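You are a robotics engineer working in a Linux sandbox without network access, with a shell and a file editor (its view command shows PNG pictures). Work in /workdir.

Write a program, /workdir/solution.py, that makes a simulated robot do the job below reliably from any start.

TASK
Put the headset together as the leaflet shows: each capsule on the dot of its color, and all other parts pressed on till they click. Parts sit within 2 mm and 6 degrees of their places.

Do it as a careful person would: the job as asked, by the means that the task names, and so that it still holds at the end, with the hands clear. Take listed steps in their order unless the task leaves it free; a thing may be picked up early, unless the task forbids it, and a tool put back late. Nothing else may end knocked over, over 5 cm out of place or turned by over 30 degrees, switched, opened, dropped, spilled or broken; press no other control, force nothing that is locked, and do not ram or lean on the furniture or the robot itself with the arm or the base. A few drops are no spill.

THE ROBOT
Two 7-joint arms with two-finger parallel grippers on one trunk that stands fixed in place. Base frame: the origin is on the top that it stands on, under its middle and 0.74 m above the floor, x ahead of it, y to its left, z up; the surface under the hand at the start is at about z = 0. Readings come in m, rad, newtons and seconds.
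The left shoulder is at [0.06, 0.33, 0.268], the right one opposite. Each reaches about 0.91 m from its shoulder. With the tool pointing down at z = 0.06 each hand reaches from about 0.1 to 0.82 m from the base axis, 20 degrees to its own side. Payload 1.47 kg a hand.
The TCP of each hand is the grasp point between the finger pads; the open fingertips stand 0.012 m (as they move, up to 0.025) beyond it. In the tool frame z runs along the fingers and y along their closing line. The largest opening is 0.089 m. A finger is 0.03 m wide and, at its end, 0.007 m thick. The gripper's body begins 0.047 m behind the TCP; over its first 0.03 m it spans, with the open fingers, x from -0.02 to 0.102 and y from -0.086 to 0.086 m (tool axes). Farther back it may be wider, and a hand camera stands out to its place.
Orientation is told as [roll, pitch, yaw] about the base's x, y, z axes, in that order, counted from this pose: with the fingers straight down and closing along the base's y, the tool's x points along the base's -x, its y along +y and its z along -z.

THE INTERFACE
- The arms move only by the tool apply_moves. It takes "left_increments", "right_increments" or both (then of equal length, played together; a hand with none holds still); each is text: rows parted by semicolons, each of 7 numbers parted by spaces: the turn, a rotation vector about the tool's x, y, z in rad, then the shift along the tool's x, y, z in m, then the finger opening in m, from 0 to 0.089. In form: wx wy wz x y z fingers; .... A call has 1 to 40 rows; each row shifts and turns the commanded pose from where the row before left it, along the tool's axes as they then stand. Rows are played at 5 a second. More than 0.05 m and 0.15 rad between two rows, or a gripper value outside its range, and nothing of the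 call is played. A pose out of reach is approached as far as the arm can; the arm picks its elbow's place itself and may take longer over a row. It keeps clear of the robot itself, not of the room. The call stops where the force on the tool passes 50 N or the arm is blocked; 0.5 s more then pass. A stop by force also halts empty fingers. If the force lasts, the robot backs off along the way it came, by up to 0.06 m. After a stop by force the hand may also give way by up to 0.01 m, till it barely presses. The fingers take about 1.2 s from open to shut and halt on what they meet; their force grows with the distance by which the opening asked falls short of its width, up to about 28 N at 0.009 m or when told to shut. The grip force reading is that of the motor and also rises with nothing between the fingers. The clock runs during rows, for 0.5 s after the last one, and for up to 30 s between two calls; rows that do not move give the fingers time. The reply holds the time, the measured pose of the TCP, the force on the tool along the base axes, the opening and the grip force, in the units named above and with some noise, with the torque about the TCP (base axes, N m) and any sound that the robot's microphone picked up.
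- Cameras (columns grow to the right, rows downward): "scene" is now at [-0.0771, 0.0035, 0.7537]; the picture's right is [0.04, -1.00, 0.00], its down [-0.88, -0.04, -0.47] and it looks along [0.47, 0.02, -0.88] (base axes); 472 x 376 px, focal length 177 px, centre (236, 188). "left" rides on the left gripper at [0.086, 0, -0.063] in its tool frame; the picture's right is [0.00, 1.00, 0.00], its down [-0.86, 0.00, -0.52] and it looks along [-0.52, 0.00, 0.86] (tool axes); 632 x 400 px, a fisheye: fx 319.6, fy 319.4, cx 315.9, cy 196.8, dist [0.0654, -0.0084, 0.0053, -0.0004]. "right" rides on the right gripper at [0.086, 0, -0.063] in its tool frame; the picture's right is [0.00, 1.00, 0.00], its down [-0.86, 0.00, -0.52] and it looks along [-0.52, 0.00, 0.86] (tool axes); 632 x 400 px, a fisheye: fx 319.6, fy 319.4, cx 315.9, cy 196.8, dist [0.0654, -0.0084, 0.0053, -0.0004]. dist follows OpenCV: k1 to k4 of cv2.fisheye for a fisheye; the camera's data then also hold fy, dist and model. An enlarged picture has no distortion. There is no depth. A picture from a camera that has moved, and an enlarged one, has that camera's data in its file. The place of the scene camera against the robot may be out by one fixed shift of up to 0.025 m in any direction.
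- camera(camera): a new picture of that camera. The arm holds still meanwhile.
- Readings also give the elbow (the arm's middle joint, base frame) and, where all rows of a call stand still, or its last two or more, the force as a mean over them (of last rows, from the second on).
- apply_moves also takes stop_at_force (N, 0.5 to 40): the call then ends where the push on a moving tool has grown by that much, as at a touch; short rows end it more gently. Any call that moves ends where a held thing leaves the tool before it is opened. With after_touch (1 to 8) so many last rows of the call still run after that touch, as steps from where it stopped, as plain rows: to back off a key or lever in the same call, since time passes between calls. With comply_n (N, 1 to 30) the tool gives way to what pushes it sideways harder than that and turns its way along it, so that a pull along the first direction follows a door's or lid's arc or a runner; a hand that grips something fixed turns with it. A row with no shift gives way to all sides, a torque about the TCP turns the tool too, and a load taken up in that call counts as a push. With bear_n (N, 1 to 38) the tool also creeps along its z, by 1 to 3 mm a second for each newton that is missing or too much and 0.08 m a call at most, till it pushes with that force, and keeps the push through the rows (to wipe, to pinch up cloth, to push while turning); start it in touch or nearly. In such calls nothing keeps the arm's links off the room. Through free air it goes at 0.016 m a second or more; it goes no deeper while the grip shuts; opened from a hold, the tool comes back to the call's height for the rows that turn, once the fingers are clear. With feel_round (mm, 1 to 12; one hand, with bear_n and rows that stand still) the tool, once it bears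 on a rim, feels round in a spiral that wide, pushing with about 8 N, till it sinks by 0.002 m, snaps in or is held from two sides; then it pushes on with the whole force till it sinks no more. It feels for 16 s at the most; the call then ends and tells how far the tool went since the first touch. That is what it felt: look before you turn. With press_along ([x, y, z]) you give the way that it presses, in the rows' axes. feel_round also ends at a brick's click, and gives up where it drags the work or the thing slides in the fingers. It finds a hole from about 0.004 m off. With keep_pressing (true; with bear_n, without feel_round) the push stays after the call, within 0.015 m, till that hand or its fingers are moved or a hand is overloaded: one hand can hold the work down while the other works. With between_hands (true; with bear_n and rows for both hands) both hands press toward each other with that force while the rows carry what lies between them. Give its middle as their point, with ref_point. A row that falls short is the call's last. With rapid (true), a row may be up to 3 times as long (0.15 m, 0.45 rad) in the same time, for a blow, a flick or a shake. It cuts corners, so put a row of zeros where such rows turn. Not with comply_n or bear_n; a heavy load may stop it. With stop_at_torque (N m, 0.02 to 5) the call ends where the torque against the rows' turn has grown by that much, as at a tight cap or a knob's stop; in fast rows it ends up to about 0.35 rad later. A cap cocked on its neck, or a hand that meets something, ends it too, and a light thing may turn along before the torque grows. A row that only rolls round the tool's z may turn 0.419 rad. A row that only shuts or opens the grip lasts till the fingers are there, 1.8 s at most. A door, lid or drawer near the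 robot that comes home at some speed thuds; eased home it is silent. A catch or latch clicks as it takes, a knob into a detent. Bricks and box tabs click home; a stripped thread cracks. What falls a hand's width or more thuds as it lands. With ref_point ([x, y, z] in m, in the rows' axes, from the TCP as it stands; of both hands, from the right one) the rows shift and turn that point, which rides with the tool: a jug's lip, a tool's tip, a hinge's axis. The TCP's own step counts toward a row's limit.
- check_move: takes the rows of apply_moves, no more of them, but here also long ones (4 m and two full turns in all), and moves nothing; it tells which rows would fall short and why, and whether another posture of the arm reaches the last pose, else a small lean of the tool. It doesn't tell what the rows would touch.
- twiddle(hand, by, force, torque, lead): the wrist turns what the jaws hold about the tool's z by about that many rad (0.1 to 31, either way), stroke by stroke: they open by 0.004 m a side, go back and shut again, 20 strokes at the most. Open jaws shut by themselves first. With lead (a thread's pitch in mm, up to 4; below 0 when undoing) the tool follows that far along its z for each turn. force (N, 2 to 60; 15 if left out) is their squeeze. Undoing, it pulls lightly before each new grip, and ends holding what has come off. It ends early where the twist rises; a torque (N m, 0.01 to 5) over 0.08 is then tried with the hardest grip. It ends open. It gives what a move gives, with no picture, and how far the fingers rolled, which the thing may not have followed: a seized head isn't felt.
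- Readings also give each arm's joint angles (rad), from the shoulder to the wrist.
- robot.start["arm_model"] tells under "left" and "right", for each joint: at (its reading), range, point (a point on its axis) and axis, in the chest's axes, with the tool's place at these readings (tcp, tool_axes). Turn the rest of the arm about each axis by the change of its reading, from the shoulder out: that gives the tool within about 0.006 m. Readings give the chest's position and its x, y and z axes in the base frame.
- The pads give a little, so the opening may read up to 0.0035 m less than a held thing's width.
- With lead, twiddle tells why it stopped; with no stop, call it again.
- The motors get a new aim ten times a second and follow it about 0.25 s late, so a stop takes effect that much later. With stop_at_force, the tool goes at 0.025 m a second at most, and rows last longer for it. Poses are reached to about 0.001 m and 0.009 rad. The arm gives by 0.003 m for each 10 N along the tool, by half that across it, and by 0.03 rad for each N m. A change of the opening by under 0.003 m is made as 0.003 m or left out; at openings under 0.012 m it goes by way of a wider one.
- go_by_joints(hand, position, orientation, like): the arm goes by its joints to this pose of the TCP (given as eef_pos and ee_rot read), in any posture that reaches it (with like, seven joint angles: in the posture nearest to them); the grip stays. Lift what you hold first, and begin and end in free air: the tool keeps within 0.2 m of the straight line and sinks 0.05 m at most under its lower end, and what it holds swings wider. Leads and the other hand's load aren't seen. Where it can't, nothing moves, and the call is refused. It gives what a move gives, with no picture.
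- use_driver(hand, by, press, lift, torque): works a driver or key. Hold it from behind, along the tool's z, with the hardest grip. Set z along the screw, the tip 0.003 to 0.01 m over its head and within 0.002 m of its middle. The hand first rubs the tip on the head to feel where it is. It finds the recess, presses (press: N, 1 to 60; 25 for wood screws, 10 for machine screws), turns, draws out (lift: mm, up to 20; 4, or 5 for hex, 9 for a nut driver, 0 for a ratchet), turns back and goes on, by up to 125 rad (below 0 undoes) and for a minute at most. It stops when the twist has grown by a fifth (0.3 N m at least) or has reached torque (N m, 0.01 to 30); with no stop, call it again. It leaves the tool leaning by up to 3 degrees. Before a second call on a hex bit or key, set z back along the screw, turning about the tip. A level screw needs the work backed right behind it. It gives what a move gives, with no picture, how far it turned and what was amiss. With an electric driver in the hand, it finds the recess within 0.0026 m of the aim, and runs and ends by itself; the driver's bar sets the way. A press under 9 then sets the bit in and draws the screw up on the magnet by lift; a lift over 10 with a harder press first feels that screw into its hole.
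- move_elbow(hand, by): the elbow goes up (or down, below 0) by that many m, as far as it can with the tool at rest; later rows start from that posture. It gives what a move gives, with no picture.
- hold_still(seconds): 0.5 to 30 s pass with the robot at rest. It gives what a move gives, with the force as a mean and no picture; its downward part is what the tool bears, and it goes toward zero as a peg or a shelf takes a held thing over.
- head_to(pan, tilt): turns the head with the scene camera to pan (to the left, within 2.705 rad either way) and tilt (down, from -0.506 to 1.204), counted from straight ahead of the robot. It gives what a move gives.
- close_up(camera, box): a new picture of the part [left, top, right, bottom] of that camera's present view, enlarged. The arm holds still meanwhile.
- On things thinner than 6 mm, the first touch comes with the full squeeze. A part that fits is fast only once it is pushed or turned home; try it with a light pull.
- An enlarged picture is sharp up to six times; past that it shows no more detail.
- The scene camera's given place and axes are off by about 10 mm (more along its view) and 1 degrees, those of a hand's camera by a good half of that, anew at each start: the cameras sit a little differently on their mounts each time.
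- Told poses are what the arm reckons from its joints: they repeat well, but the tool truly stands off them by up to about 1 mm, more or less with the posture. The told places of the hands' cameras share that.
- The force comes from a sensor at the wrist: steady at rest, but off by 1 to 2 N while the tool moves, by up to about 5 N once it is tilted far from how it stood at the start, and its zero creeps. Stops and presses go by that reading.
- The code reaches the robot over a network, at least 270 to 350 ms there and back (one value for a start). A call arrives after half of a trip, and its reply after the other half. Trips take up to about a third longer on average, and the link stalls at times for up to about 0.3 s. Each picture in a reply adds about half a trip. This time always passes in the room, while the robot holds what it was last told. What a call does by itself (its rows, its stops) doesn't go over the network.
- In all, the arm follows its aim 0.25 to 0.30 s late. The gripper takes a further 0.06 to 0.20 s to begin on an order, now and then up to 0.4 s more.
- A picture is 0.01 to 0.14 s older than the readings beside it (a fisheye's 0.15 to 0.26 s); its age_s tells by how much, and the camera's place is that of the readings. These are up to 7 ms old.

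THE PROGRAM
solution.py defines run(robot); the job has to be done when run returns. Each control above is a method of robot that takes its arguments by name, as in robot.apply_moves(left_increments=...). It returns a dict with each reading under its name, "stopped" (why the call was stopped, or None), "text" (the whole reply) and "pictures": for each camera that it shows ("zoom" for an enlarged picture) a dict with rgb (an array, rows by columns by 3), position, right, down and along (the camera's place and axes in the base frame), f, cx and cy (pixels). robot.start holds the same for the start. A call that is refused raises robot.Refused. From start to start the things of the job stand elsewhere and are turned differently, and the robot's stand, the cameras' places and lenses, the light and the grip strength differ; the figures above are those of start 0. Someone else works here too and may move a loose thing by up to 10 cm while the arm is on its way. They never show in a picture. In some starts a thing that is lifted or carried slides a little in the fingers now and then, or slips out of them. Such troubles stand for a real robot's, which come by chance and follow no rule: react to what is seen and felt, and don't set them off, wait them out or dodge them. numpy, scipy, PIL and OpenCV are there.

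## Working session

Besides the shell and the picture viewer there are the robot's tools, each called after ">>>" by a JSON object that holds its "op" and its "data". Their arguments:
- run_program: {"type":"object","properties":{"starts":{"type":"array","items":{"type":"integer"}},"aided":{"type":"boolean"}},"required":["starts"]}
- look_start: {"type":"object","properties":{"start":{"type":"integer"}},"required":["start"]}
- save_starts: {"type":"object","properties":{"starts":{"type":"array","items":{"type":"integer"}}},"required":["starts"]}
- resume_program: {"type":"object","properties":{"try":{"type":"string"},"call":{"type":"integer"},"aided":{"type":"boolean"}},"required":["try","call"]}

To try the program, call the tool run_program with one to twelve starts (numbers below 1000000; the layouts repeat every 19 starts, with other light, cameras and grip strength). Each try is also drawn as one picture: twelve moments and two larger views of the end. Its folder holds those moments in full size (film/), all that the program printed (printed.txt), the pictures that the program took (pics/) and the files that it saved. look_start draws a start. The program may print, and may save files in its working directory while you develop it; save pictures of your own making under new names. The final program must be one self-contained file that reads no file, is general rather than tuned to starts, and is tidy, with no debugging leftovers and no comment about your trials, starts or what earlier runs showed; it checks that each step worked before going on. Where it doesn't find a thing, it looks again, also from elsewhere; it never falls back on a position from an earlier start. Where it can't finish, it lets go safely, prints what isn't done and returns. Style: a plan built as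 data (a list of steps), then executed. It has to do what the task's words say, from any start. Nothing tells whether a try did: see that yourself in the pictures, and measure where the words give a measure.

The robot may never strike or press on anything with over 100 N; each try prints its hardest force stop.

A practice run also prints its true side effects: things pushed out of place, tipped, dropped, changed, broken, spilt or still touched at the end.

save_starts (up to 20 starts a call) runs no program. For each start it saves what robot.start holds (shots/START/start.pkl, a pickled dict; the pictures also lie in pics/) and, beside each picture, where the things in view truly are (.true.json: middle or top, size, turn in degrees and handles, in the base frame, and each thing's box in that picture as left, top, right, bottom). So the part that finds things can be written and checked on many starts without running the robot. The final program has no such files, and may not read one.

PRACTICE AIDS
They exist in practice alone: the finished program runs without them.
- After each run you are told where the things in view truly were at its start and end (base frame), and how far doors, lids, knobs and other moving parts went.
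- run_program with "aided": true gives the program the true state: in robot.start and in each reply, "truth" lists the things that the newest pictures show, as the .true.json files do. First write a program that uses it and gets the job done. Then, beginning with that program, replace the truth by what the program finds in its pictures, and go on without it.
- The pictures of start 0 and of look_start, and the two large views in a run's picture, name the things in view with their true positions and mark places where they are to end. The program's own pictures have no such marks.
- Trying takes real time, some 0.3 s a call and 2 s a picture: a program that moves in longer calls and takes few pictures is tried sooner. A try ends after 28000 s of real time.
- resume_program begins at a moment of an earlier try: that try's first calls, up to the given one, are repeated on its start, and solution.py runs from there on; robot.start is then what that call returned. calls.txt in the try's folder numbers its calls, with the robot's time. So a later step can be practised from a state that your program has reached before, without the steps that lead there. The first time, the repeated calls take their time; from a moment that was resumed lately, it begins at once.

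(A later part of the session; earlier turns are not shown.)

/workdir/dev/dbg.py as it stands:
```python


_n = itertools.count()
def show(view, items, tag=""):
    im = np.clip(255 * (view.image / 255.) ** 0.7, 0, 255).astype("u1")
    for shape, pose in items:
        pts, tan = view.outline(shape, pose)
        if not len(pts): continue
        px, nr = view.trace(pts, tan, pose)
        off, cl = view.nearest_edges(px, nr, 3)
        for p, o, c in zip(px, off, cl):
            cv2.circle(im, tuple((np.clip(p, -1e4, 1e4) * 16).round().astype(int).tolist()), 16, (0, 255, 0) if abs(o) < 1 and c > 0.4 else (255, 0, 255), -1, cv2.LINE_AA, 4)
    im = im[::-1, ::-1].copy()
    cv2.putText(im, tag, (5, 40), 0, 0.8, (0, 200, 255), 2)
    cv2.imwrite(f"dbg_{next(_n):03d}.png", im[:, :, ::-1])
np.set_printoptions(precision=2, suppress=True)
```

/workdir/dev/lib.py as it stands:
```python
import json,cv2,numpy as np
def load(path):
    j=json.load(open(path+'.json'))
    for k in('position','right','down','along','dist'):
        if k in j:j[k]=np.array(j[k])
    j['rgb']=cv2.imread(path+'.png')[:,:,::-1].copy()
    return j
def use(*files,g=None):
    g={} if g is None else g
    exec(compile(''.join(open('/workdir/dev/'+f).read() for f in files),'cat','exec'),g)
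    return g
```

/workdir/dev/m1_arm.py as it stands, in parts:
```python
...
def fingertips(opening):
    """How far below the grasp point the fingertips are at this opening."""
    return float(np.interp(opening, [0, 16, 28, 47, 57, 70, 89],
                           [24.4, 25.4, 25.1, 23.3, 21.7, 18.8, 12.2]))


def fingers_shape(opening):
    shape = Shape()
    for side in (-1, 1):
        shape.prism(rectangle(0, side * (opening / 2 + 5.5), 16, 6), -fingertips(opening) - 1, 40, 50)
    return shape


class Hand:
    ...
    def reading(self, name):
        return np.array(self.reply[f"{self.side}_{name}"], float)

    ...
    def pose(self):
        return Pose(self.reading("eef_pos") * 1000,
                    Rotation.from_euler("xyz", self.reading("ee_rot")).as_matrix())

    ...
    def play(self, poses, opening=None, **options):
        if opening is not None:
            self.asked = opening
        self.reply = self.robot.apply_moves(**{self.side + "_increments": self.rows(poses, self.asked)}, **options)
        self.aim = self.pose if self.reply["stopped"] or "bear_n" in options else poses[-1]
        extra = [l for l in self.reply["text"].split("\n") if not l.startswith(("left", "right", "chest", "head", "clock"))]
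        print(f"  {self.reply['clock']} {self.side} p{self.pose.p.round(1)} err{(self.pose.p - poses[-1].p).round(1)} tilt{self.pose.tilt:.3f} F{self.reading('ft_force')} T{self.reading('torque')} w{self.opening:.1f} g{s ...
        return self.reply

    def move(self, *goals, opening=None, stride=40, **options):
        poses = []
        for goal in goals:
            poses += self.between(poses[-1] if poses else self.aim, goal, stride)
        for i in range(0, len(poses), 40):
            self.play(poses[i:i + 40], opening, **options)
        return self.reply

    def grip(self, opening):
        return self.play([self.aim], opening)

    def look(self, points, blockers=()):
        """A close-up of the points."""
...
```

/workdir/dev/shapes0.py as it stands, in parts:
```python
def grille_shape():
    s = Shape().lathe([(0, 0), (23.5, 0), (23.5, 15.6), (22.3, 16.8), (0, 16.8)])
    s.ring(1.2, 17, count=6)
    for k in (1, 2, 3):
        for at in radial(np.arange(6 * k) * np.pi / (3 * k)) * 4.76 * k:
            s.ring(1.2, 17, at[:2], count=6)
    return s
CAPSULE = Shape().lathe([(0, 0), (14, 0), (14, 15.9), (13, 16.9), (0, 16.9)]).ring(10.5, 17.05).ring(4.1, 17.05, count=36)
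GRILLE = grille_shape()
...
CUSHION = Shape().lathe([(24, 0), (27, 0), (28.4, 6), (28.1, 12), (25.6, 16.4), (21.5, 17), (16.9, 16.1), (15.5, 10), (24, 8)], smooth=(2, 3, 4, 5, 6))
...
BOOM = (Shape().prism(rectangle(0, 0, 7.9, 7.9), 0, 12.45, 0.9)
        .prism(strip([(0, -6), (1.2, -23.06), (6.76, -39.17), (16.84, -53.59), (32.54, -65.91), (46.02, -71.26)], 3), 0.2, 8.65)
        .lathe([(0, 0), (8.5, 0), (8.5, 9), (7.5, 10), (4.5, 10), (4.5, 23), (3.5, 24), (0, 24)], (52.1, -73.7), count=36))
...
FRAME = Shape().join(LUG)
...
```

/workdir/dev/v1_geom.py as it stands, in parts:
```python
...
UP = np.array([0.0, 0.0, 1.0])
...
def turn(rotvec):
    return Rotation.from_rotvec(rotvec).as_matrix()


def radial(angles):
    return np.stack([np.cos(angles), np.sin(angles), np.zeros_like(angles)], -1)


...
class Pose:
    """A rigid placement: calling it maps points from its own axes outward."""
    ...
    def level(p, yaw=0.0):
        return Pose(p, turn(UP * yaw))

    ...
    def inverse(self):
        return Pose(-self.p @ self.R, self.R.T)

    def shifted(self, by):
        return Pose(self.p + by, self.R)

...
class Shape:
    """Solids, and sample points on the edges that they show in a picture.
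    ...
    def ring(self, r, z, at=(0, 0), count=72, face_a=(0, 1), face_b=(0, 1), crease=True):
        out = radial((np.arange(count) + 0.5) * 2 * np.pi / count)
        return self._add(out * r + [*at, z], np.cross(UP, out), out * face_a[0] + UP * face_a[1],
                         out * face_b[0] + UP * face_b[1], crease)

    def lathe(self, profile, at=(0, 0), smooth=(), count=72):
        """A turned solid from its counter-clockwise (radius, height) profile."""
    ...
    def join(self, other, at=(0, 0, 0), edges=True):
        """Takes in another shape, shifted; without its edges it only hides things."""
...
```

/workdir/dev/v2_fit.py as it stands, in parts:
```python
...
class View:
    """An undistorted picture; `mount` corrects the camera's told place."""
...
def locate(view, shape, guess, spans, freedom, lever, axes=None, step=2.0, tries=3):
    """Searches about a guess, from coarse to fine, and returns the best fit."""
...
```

View /tmp/m.png

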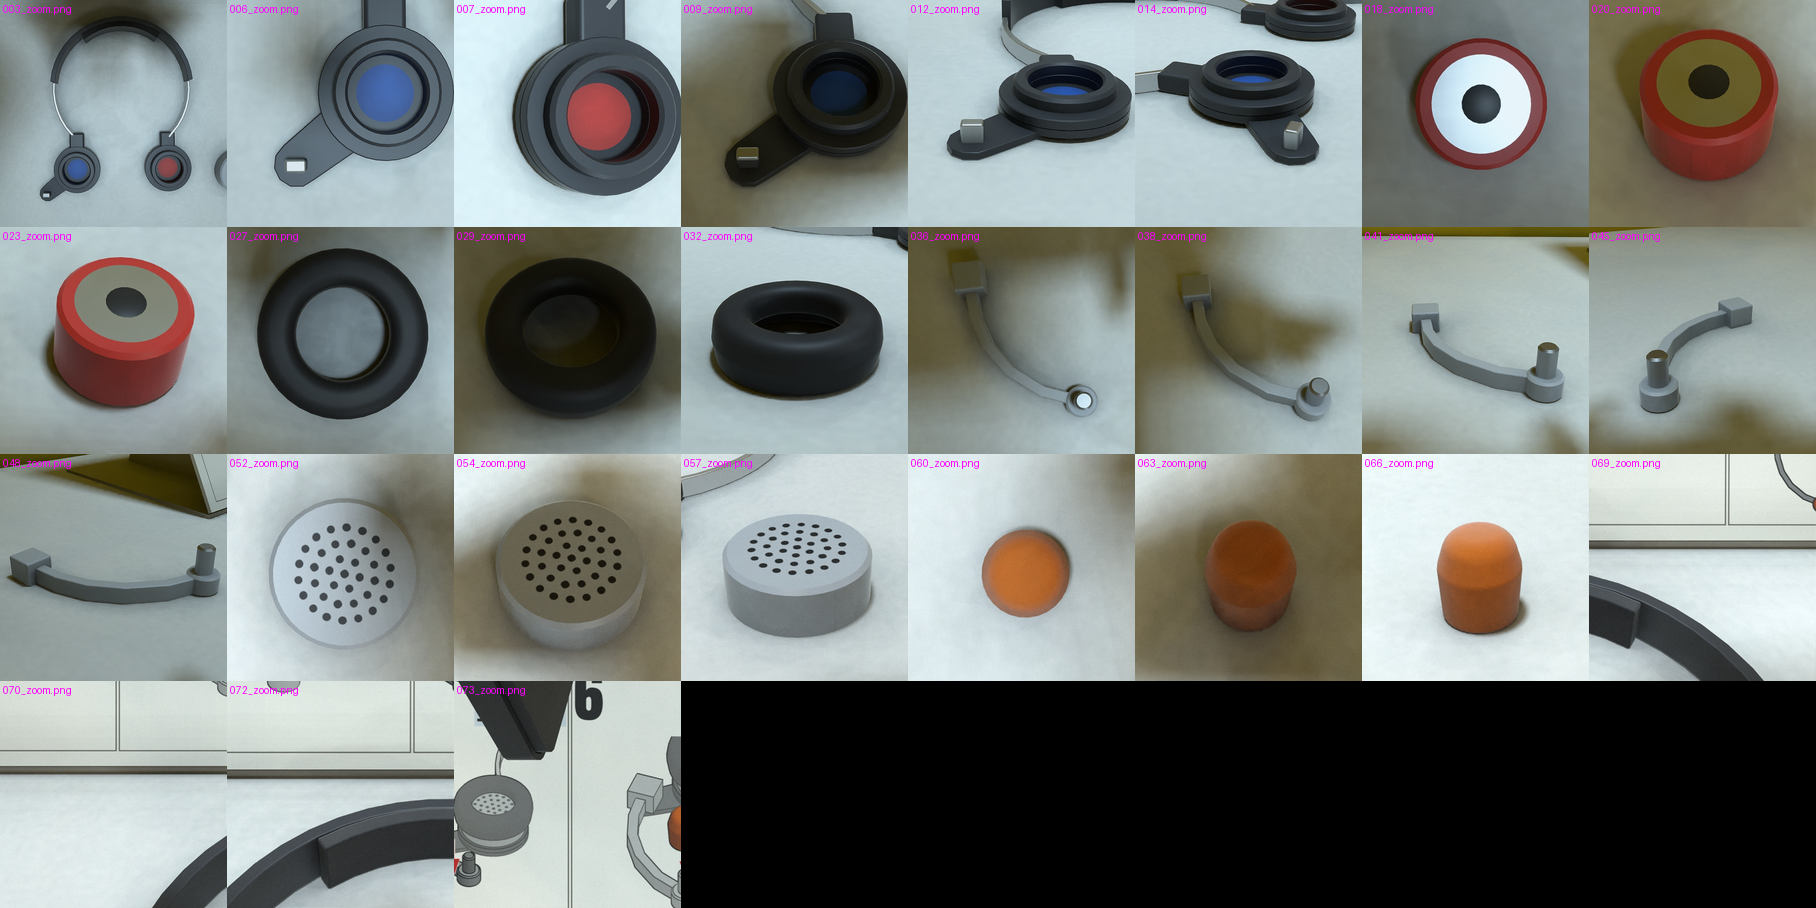

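```bash
cd /workdir/dev; cat > t1.py <<'E'
from lib import *
use('v1_geom.py','v2_fit.py','shapes0.py','m1_arm.py','dbg.py',g=globals())
import time,os
os.chdir('/tmp')
M=Pose([2.84,-1.16,13.52],turn(np.array([0.55,-0.82,-0.13])*0.01))
def grille_shape(h=16.6,c=1.5,k0=4.76):
    s = Shape().lathe([(0, 0), (23.5, 0), (23.5, h-c), (23.5-c, h), (0, h)])
    s.ring(1.2, h+.1, count=6)
    for k in (1, 2, 3):
        for at in radial(np.arange(6 * k) * np.pi / (3 * k)) * k0 * k:
            s.ring(1.2, h+.1, at[:2], count=6)
    return s
G=grille_shape()
for n,tool in(('028',Pose([327.8,-118.4,89.1])),('038',Pose([378.7,-41,80.4])),('048',Pose([331.1,-43.9,32.3]))):
    v=View(load('/workdir/runs/007_start0/pics/%s_zoom'%n),M,[(fingers_shape(45),tool)])
    print(n,v.told.p-tool.p,v.f)
    t=time.time()
    f=locate(v,G,tool*Pose.level([0,0,-29],0.31),[10,0,12,0,0.45,0.3],[5,5,5,0.05,0.1,0.1],14,step=1.2)
    h=tool.inverse()*f.pose;print(n,h.p,Rotation.from_matrix(h.R).as_euler('zyx',degrees=True),f.quality,time.time()-t)
    show(v,[(G,f.pose)])
E
python3 t1.py; cd ..; python3 mont.py /tmp/m.png 3 /tmp/dbg_00[012].png
```

```text
028 [-85.2  -0.3  62.9] 818.2
028 [ -0.39  -0.01 -28.67] [17.49 -0.07 -0.04] 0.8141141024146121 2.271256446838379
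038 [-85.8  -0.2  62.6] 817.6
038 [ -1.07   0.07 -18.44] [15.02  0.15  0.16] 0.8056003832920794 1.5237722396850586
048 [-86.2  -0.5  61.7] 816.7
048 [ -0.27  -0.24 -18.11] [15.26 -0.9  -0.08] 0.7764163206201685 1.770554542541504
```

View /tmp/m.png

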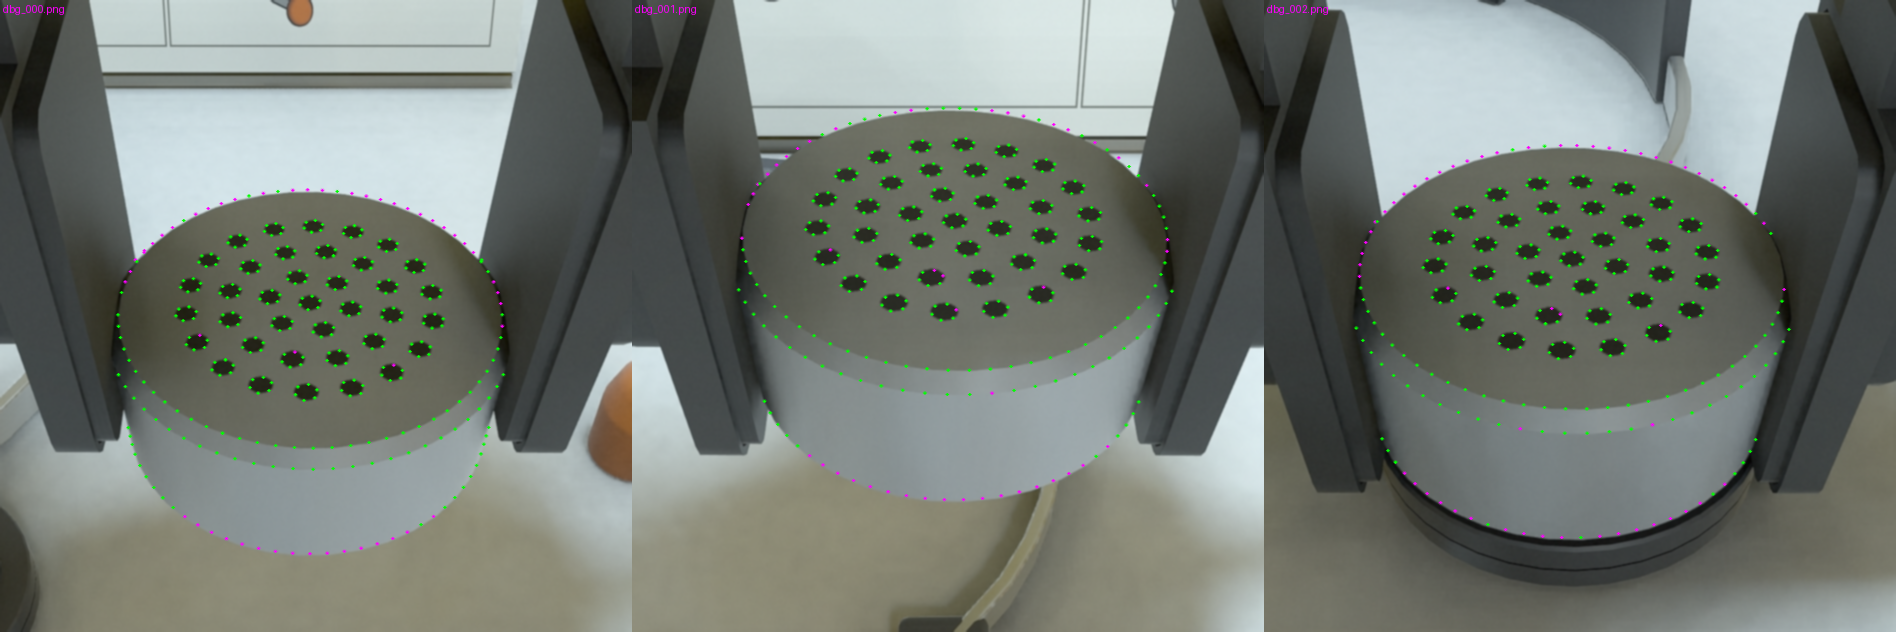

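```bash
cd /workdir/dev; python3 - <<'E'
s=open('shapes0.py').read()
s=s.replace("[(0, 0), (23.5, 0), (23.5, 15.6), (22.3, 16.8), (0, 16.8)]","[(0, 0), (23.5, 0), (23.5, 15.1), (22, 16.6), (0, 16.6)]").replace("s.ring(1.2, 17,","s.ring(1.2, 16.75,")
open('shapes0.py','w').write(s)
s=open('m1_arm.py').read()
s=s.replace('''"chest", "head", "clock"))]''','''"chest", "head", "clock"))]
        extra += [(k, v) for k, v in self.reply.items() if not k.startswith(("left", "right", "chest", "head", "clock", "text", "stopped", "pictures", "truth"))]''')
open('m1_arm.py','w').write(s)
E
cat > x2.py <<'E'


def ball(p, r): return np.array(p) + r * np.vstack([np.eye(3), -np.eye(3)])
def run(robot):
    L, R = Hand(robot, "left"), Hand(robot, "right")
    L.mount = Pose([2.84, -1.16, 13.52], turn(np.array([0.55, -0.82, -0.13]) * 0.01))
    R.move(Pose.level([330, -450, 330]))
    h = L
    F = Pose.level([331.9, 8.6, 0], -1.5565)
    def views(xy, r, yaws):
        for yaw in yaws:
            for z, back in ((75, 0), (40, 70)):
                h.move(Pose.level(np.r_[xy, z] - back * radial(np.array(yaw)), yaw))
                h.play([h.aim])
                h.look(ball([*xy, 10], r))
            h.move(Pose.level([*xy, 100], yaw))
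    def pick(shape, xy, yaw, width, tip, squeeze=0, lever=20, ayaw=0, spin=0, big=40, off=(0, 0, 0)):
        g = Pose.level([*xy, 0], ayaw)
        c = g([0, 0, 8]) if shape is not BOOM else g([26, -37, 8])
        h.move(Pose.level([*h.aim.p[:2], 100], h.aim.yaw), Pose.level([*c[:2], 100], yaw), Pose.level([*c[:2], 75], yaw), opening=width + 16)
        v = h.look(ball(c, big))
        f = locate(v, shape, g, [6, 6, 0, 0, 0, spin], [5, 5, 0.3, 0, 0, spin], lever)
        print("part", f.pose.p, f.pose.yaw, f.quality, f.count); show(v, [(shape, f.pose)], "pick")
        goal = Pose.level([*f.pose(off)[:2], tip + fingertips(width)], yaw if shape is not BOOM else f.pose.yaw + yaw - ayaw)
        h.move(goal.shifted(UP * 25), goal)
        h.grip(squeeze)
        held = h.pose.inverse() * Pose([*f.pose.p[:2], 0], f.pose.R)
        h.move(goal.shifted(UP * 60))
        return held
    def measure(shape, held, lever=20, spin=0, big=36):
        g = h.pose * held
        v = h.look(ball(g([0, 0, 8]) if shape is not BOOM else g([13, -25, 8]), big))
        f = locate(v, shape, g, [3, 1, 3, 0, 0, spin], [5, 5, 5, 0.02, 0.05, spin], lever, h.pose.R, step=1)
        if f.quality < 0.6:
            f2 = locate(v, shape, g, [10, 0, 12, 0, 0.2, spin], [5, 5, 5, 0.02, 0.05, spin], lever, h.pose.R, step=1.2)
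            f = max(f, f2, key=lambda f: f.quality)
        now = h.pose.inverse() * f.pose
        print("held", held.p, "->", now.p, Rotation.from_matrix(now.R).as_euler("zyx", degrees=True), f.quality, f.count); show(v, [(shape, f.pose)], "held")
        return now
    def profile(most, depth):
        for _ in range(depth):
            p = h.aim.shifted(-UP)
            h.play([p] * 3)
            if h.reading("ft_force")[2] > most: break
    def seat_look(S, at, block, yaw=0, back=45, z=80, big=35):
        seat = F(at)
        h.move(Pose.level(np.r_[seat[:2], z] + back * radial(np.array(yaw)), yaw))
        v = h.look(ball(seat, big), [(block[0], h.pose * block[1])])
        f = locate(v, S, F, [3, 3, 0, 0, 0, 0], [5, 5, 0.5, 0, 0, 0.002], 60)
        print("frame", f.pose.p, f.pose.yaw, f.quality, f.count); show(v, [(S, f.pose)], "seat")
        return f.pose
    def capsule(xy, side):
        held = pick(CAPSULE, xy, 0.3, 28, 10, big=28)
        f = seat_look(FRAME, [side, 0, 5.1], (CAPSULE, held))
        held = measure(CAPSULE, held, big=25)
        goal = Pose.level(f([side, 0, 5.1]) - held.p, 0)
        h.move(goal.shifted(UP * 30), goal.shifted(UP * 12))
        h.move(goal.shifted(-UP * 2), stride=1.5, stop_at_force=4)
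        h.grip(42)
        h.move(goal.shifted(UP * 60))
    def grille(xy, side):
        held = pick(GRILLE, xy, 0, 47, 6, spin=0.53, lever=14)
        f = seat_look(Shape().join(FRAME).join(CAPSULE, (side, 0, 5.1), False), [side, 0, 5.1], (GRILLE, held))
        held = measure(GRILLE, held, spin=0.05)
        goal = Pose.level(f([side, 0, 8.9]) - held.p, 0)
        print("goal", goal.p)
        h.move(goal.shifted(UP * 30), goal.shifted(UP * 16))
        h.move(goal.shifted(UP * 6), stride=2.5)
        profile(33, 20)
        measure(GRILLE, held, spin=0.05)
        h.move(Pose.level([*h.aim.p[:2], h.pose.p[2]], 0))
        h.grip(62)
        h.move(goal.shifted(UP * 60))
        h.look(ball(F([side, 0, 15]), 35))
    capsule((255.5, 236.4), 50)
    capsule((187, -134), -50)
    grille((327, -118.5), 50)
    grille((480, -251), -50)
    h.move(Pose.level([373, -193, 100], 0))
    views((373, -193), 22, [0])
    h.move(Pose.level([335, 202, 100], 0))
    views((335.4, 201.8), 40, [0, 1.5])
    held = pick(CUSHION, (335.4, 201.8), 0.3, 57, 5, squeeze=54.5, big=45)
    held = measure(CUSHION, held, big=40)
    S = Shape().join(FRAME).join(GRILLE, (50, 0, 8.9), False)
    f = seat_look(S, [50, 0, 15], (CUSHION, held), back=55, z=95)
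    held = measure(CUSHION, held, big=40)
    goal = Pose.level(f([50, 0, 25.5]) - held.p, 0)
    print("goal", goal.p)
    h.move(goal.shifted(UP * 20), goal.shifted(UP * 8))
    h.move(goal.shifted(UP * 2), stride=2)
    profile(5, 14)
    h.look(ball(F([50, 0, 25]), 40))
    h.grip(70)
    h.move(goal.shifted(UP * 30))
    h.look(ball(F([50, 0, 25]), 40))
    h.grip(36)
    h.move(Pose.level(f([50, 0, 44 + fingertips(36)]), 0), stride=5)
    profile(33, 30)
    h.move(goal.shifted(UP * 40))
    h.look(ball(F([50, 0, 25]), 40))
E
cat v1_geom.py v2_fit.py shapes0.py m1_arm.py dbg.py x2.py > ../solution.py
```

```text
(no output)
```

>>> {"op": "run_program", "data": {"starts": [0]}}

```text
start 0: the program ran to its end; ended at 265 s after 174 calls; force stops 0; side effects: none; picture: runs/008_start0/film.png
truly, at the start (base frame, m): headset frame middle [0.395, 0.019, 0.009], turned -89.0 degrees; blue speaker capsule middle [0.187, -0.134, 0.009], turned 113.0 degrees; red speaker capsule middle [0.255, 0.237, 0.009], turned 66.0 degrees; speaker grille middle [0.327, -0.118, 0.008], turned 78.0 degrees; ear cushion middle [0.335, 0.202, 0.008], turned -130.0 degrees; speaker grille middle [0.48, -0.251, 0.008], turned -62.0 degrees; ear cushion middle [0.16, -0.242, 0.008], turned -151.0 degrees; microphone boom middle [0.5, 0.349, 0.012], turned -83.0 degrees; foam windscreen middle [0.373, -0.193, 0.012], turned 4.0 degrees; headset leaflet middle [0.622, 0.022, 0.133], turned -90.0 degrees
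truly, at the end (base frame, m): headset frame middle [0.394, 0.017, 0.009], turned -87.0 degrees; blue speaker capsule middle [0.328, 0.056, 0.014], turned 98.0 degrees; red speaker capsule middle [0.332, -0.044, 0.014], turned 51.0 degrees; speaker grille middle [0.332, -0.044, 0.018], turned 77.0 degrees; ear cushion middle [0.332, -0.044, 0.027], turned -144.0 degrees; speaker grille middle [0.328, 0.056, 0.018], turned -61.0 degrees; ear cushion middle [0.16, -0.242, 0.008], turned -151.0 degrees; microphone boom middle [0.5, 0.349, 0.012], turned -83.0 degrees; foam windscreen middle [0.373, -0.193, 0.012], turned 4.0 degrees; headset leaflet middle [0.622, 0.022, 0.133], turned -90.0 degrees
1] w35.9 g0.0 
  234.4 left p[332.8 -43.8  61.6] err[-0.5 -0.5  0.2] tilt0.003 F[ 0.  -0.1  2.2] T[-0.02 -0.01  0.01] w35.9 g0.1 
  235.9 left p[332.8 -43.8  61.6] err[-0.5 -0.5  1.2] tilt0.003 F[-0.1  0.1  3.2] T[0.   0.02 0.01] w35.9 g0.2 
  237.4 left p[332.9 -44.   61.5] err[-0.4 -0.7  2.1] tilt0.003 F[-0.7  0.9  5.3] T[0.01 0.02 0.  ] w35.9 g0.2 
  238.9 left p[332.8 -44.2  61.1] err[-0.5 -0.9  2.7] tilt0.003 F[-1.3  1.5  7.4] T[0.06 0.03 0.01] w35.9 g1.2 
  240.6 left p[333.  -44.1  61.1] err[-0.3 -0.8  3.7] tilt0.003 F[-1.7  1.   9.1] T[0.07 0.06 0.  ] w35.9 g0.7 
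  242.1 left p[333.  -44.5  61. ] err[-0.3 -1.2  4.6] tilt0.004 F[-1.   2.7 11. ] T[0.12 0.05 0.  ] w36.3 g2.3 
  243.6 left p[333.1 -44.7  60.9] err[-0.2 -1.4  5.5] tilt0.003 F[-2.8  2.5 13.1] T[0.12 0.1  0.02] w36.7 g2.2 
  245.1 left p[333.2 -44.7  61. ] err[-0.1 -1.4  6.6] tilt0.004 F[-2.1  3.  14.6] T[0.16 0.07 0.01] w36.7 g3.0 
  246.6 left p[333.3 -45.   60.9] err[ 0.  -1.7  7.5] tilt0.003 F[-2.3  3.6 16.6] T[0.19 0.12 0.02] w37.1 g3.1 
  248.1 left p[333.1 -44.6  60.4] err[-0.2 -1.3  8. ] tilt0.004 F[-2.9  3.1 17. ] T[0.21 0.09 0.02] w36.7 g2.7  heard: snap ('heard', 'snap')
  249.6 left p[333.2 -45.   60.3] err[-0.1 -1.7  8.9] tilt0.006 F[-2.9  4.4 18.9] T[0.26 0.12 0.03] w37.1 g3.5 
  251.2 left p[333.4 -45.1  60.3] err[ 0.1 -1.8  9.9] tilt0.005 F[-3.4  3.7 20.5] T[0.3  0.14 0.05] w37.1 g3.8 
  252.7 left p[333.6 -45.4  60. ] err[ 0.3 -2.1 10.6] tilt0.006 F[-3.9  4.1 22.4] T[0.35 0.15 0.05] w37.4 g3.9 
  254.1 left p[333.8 -45.7  59.9] err[ 0.5 -2.4 11.5] tilt0.008 F[-4.3  4.8 24.3] T[0.4  0.16 0.05] w37.4 g4.9 
  255.7 left p[333.9 -46.2  59.8] err[ 0.6 -2.9 12.4] tilt0.008 F[-4.9  5.5 26.3] T[0.47 0.17 0.05] w37.8 g5.3 
  257.1 left p[334.1 -46.4  59.8] err[ 0.8 -3.1 13.4] tilt0.008 F[-5.2  4.9 28. ] T[0.49 0.21 0.05] w37.8 g5.2 
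  258.7 left p[334.2 -46.6  59.7] err[ 0.9 -3.3 14.3] tilt0.009 F[-4.2  5.3 29.2] T[0.54 0.19 0.05] w37.8 g4.8 
  260.3 left p[334.6 -47.   59.8] err[ 1.3 -3.7 15.4] tilt0.010 F[-4.5  5.9 31. ] T[0.6  0.22 0.05] w37.8 g5.9 
  261.8 left p[334.7 -47.1  59.8] err[ 1.4 -3.8 16.4] tilt0.009 F[-5.   5.2 32.7] T[0.62 0.24 0.05] w37.8 g5.8 
  263.2 left p[334.9 -47.4  59.8] err[ 1.6 -4.1 17.4] tilt0.010 F[-5.5  5.7 34.3] T[0.68 0.26 0.05] w38.2 g6.7 
  264.6 left p[331.2 -43.8  95. ] err[-1.6 -0.5 -0.3] tilt0.003 F[0.  0.  0.1] T[0.   0.01 0.  ] w35.9 g0.0  stopped in row 2 (left hand): the held thing left the tool; the commanded pose is now the measured one
```

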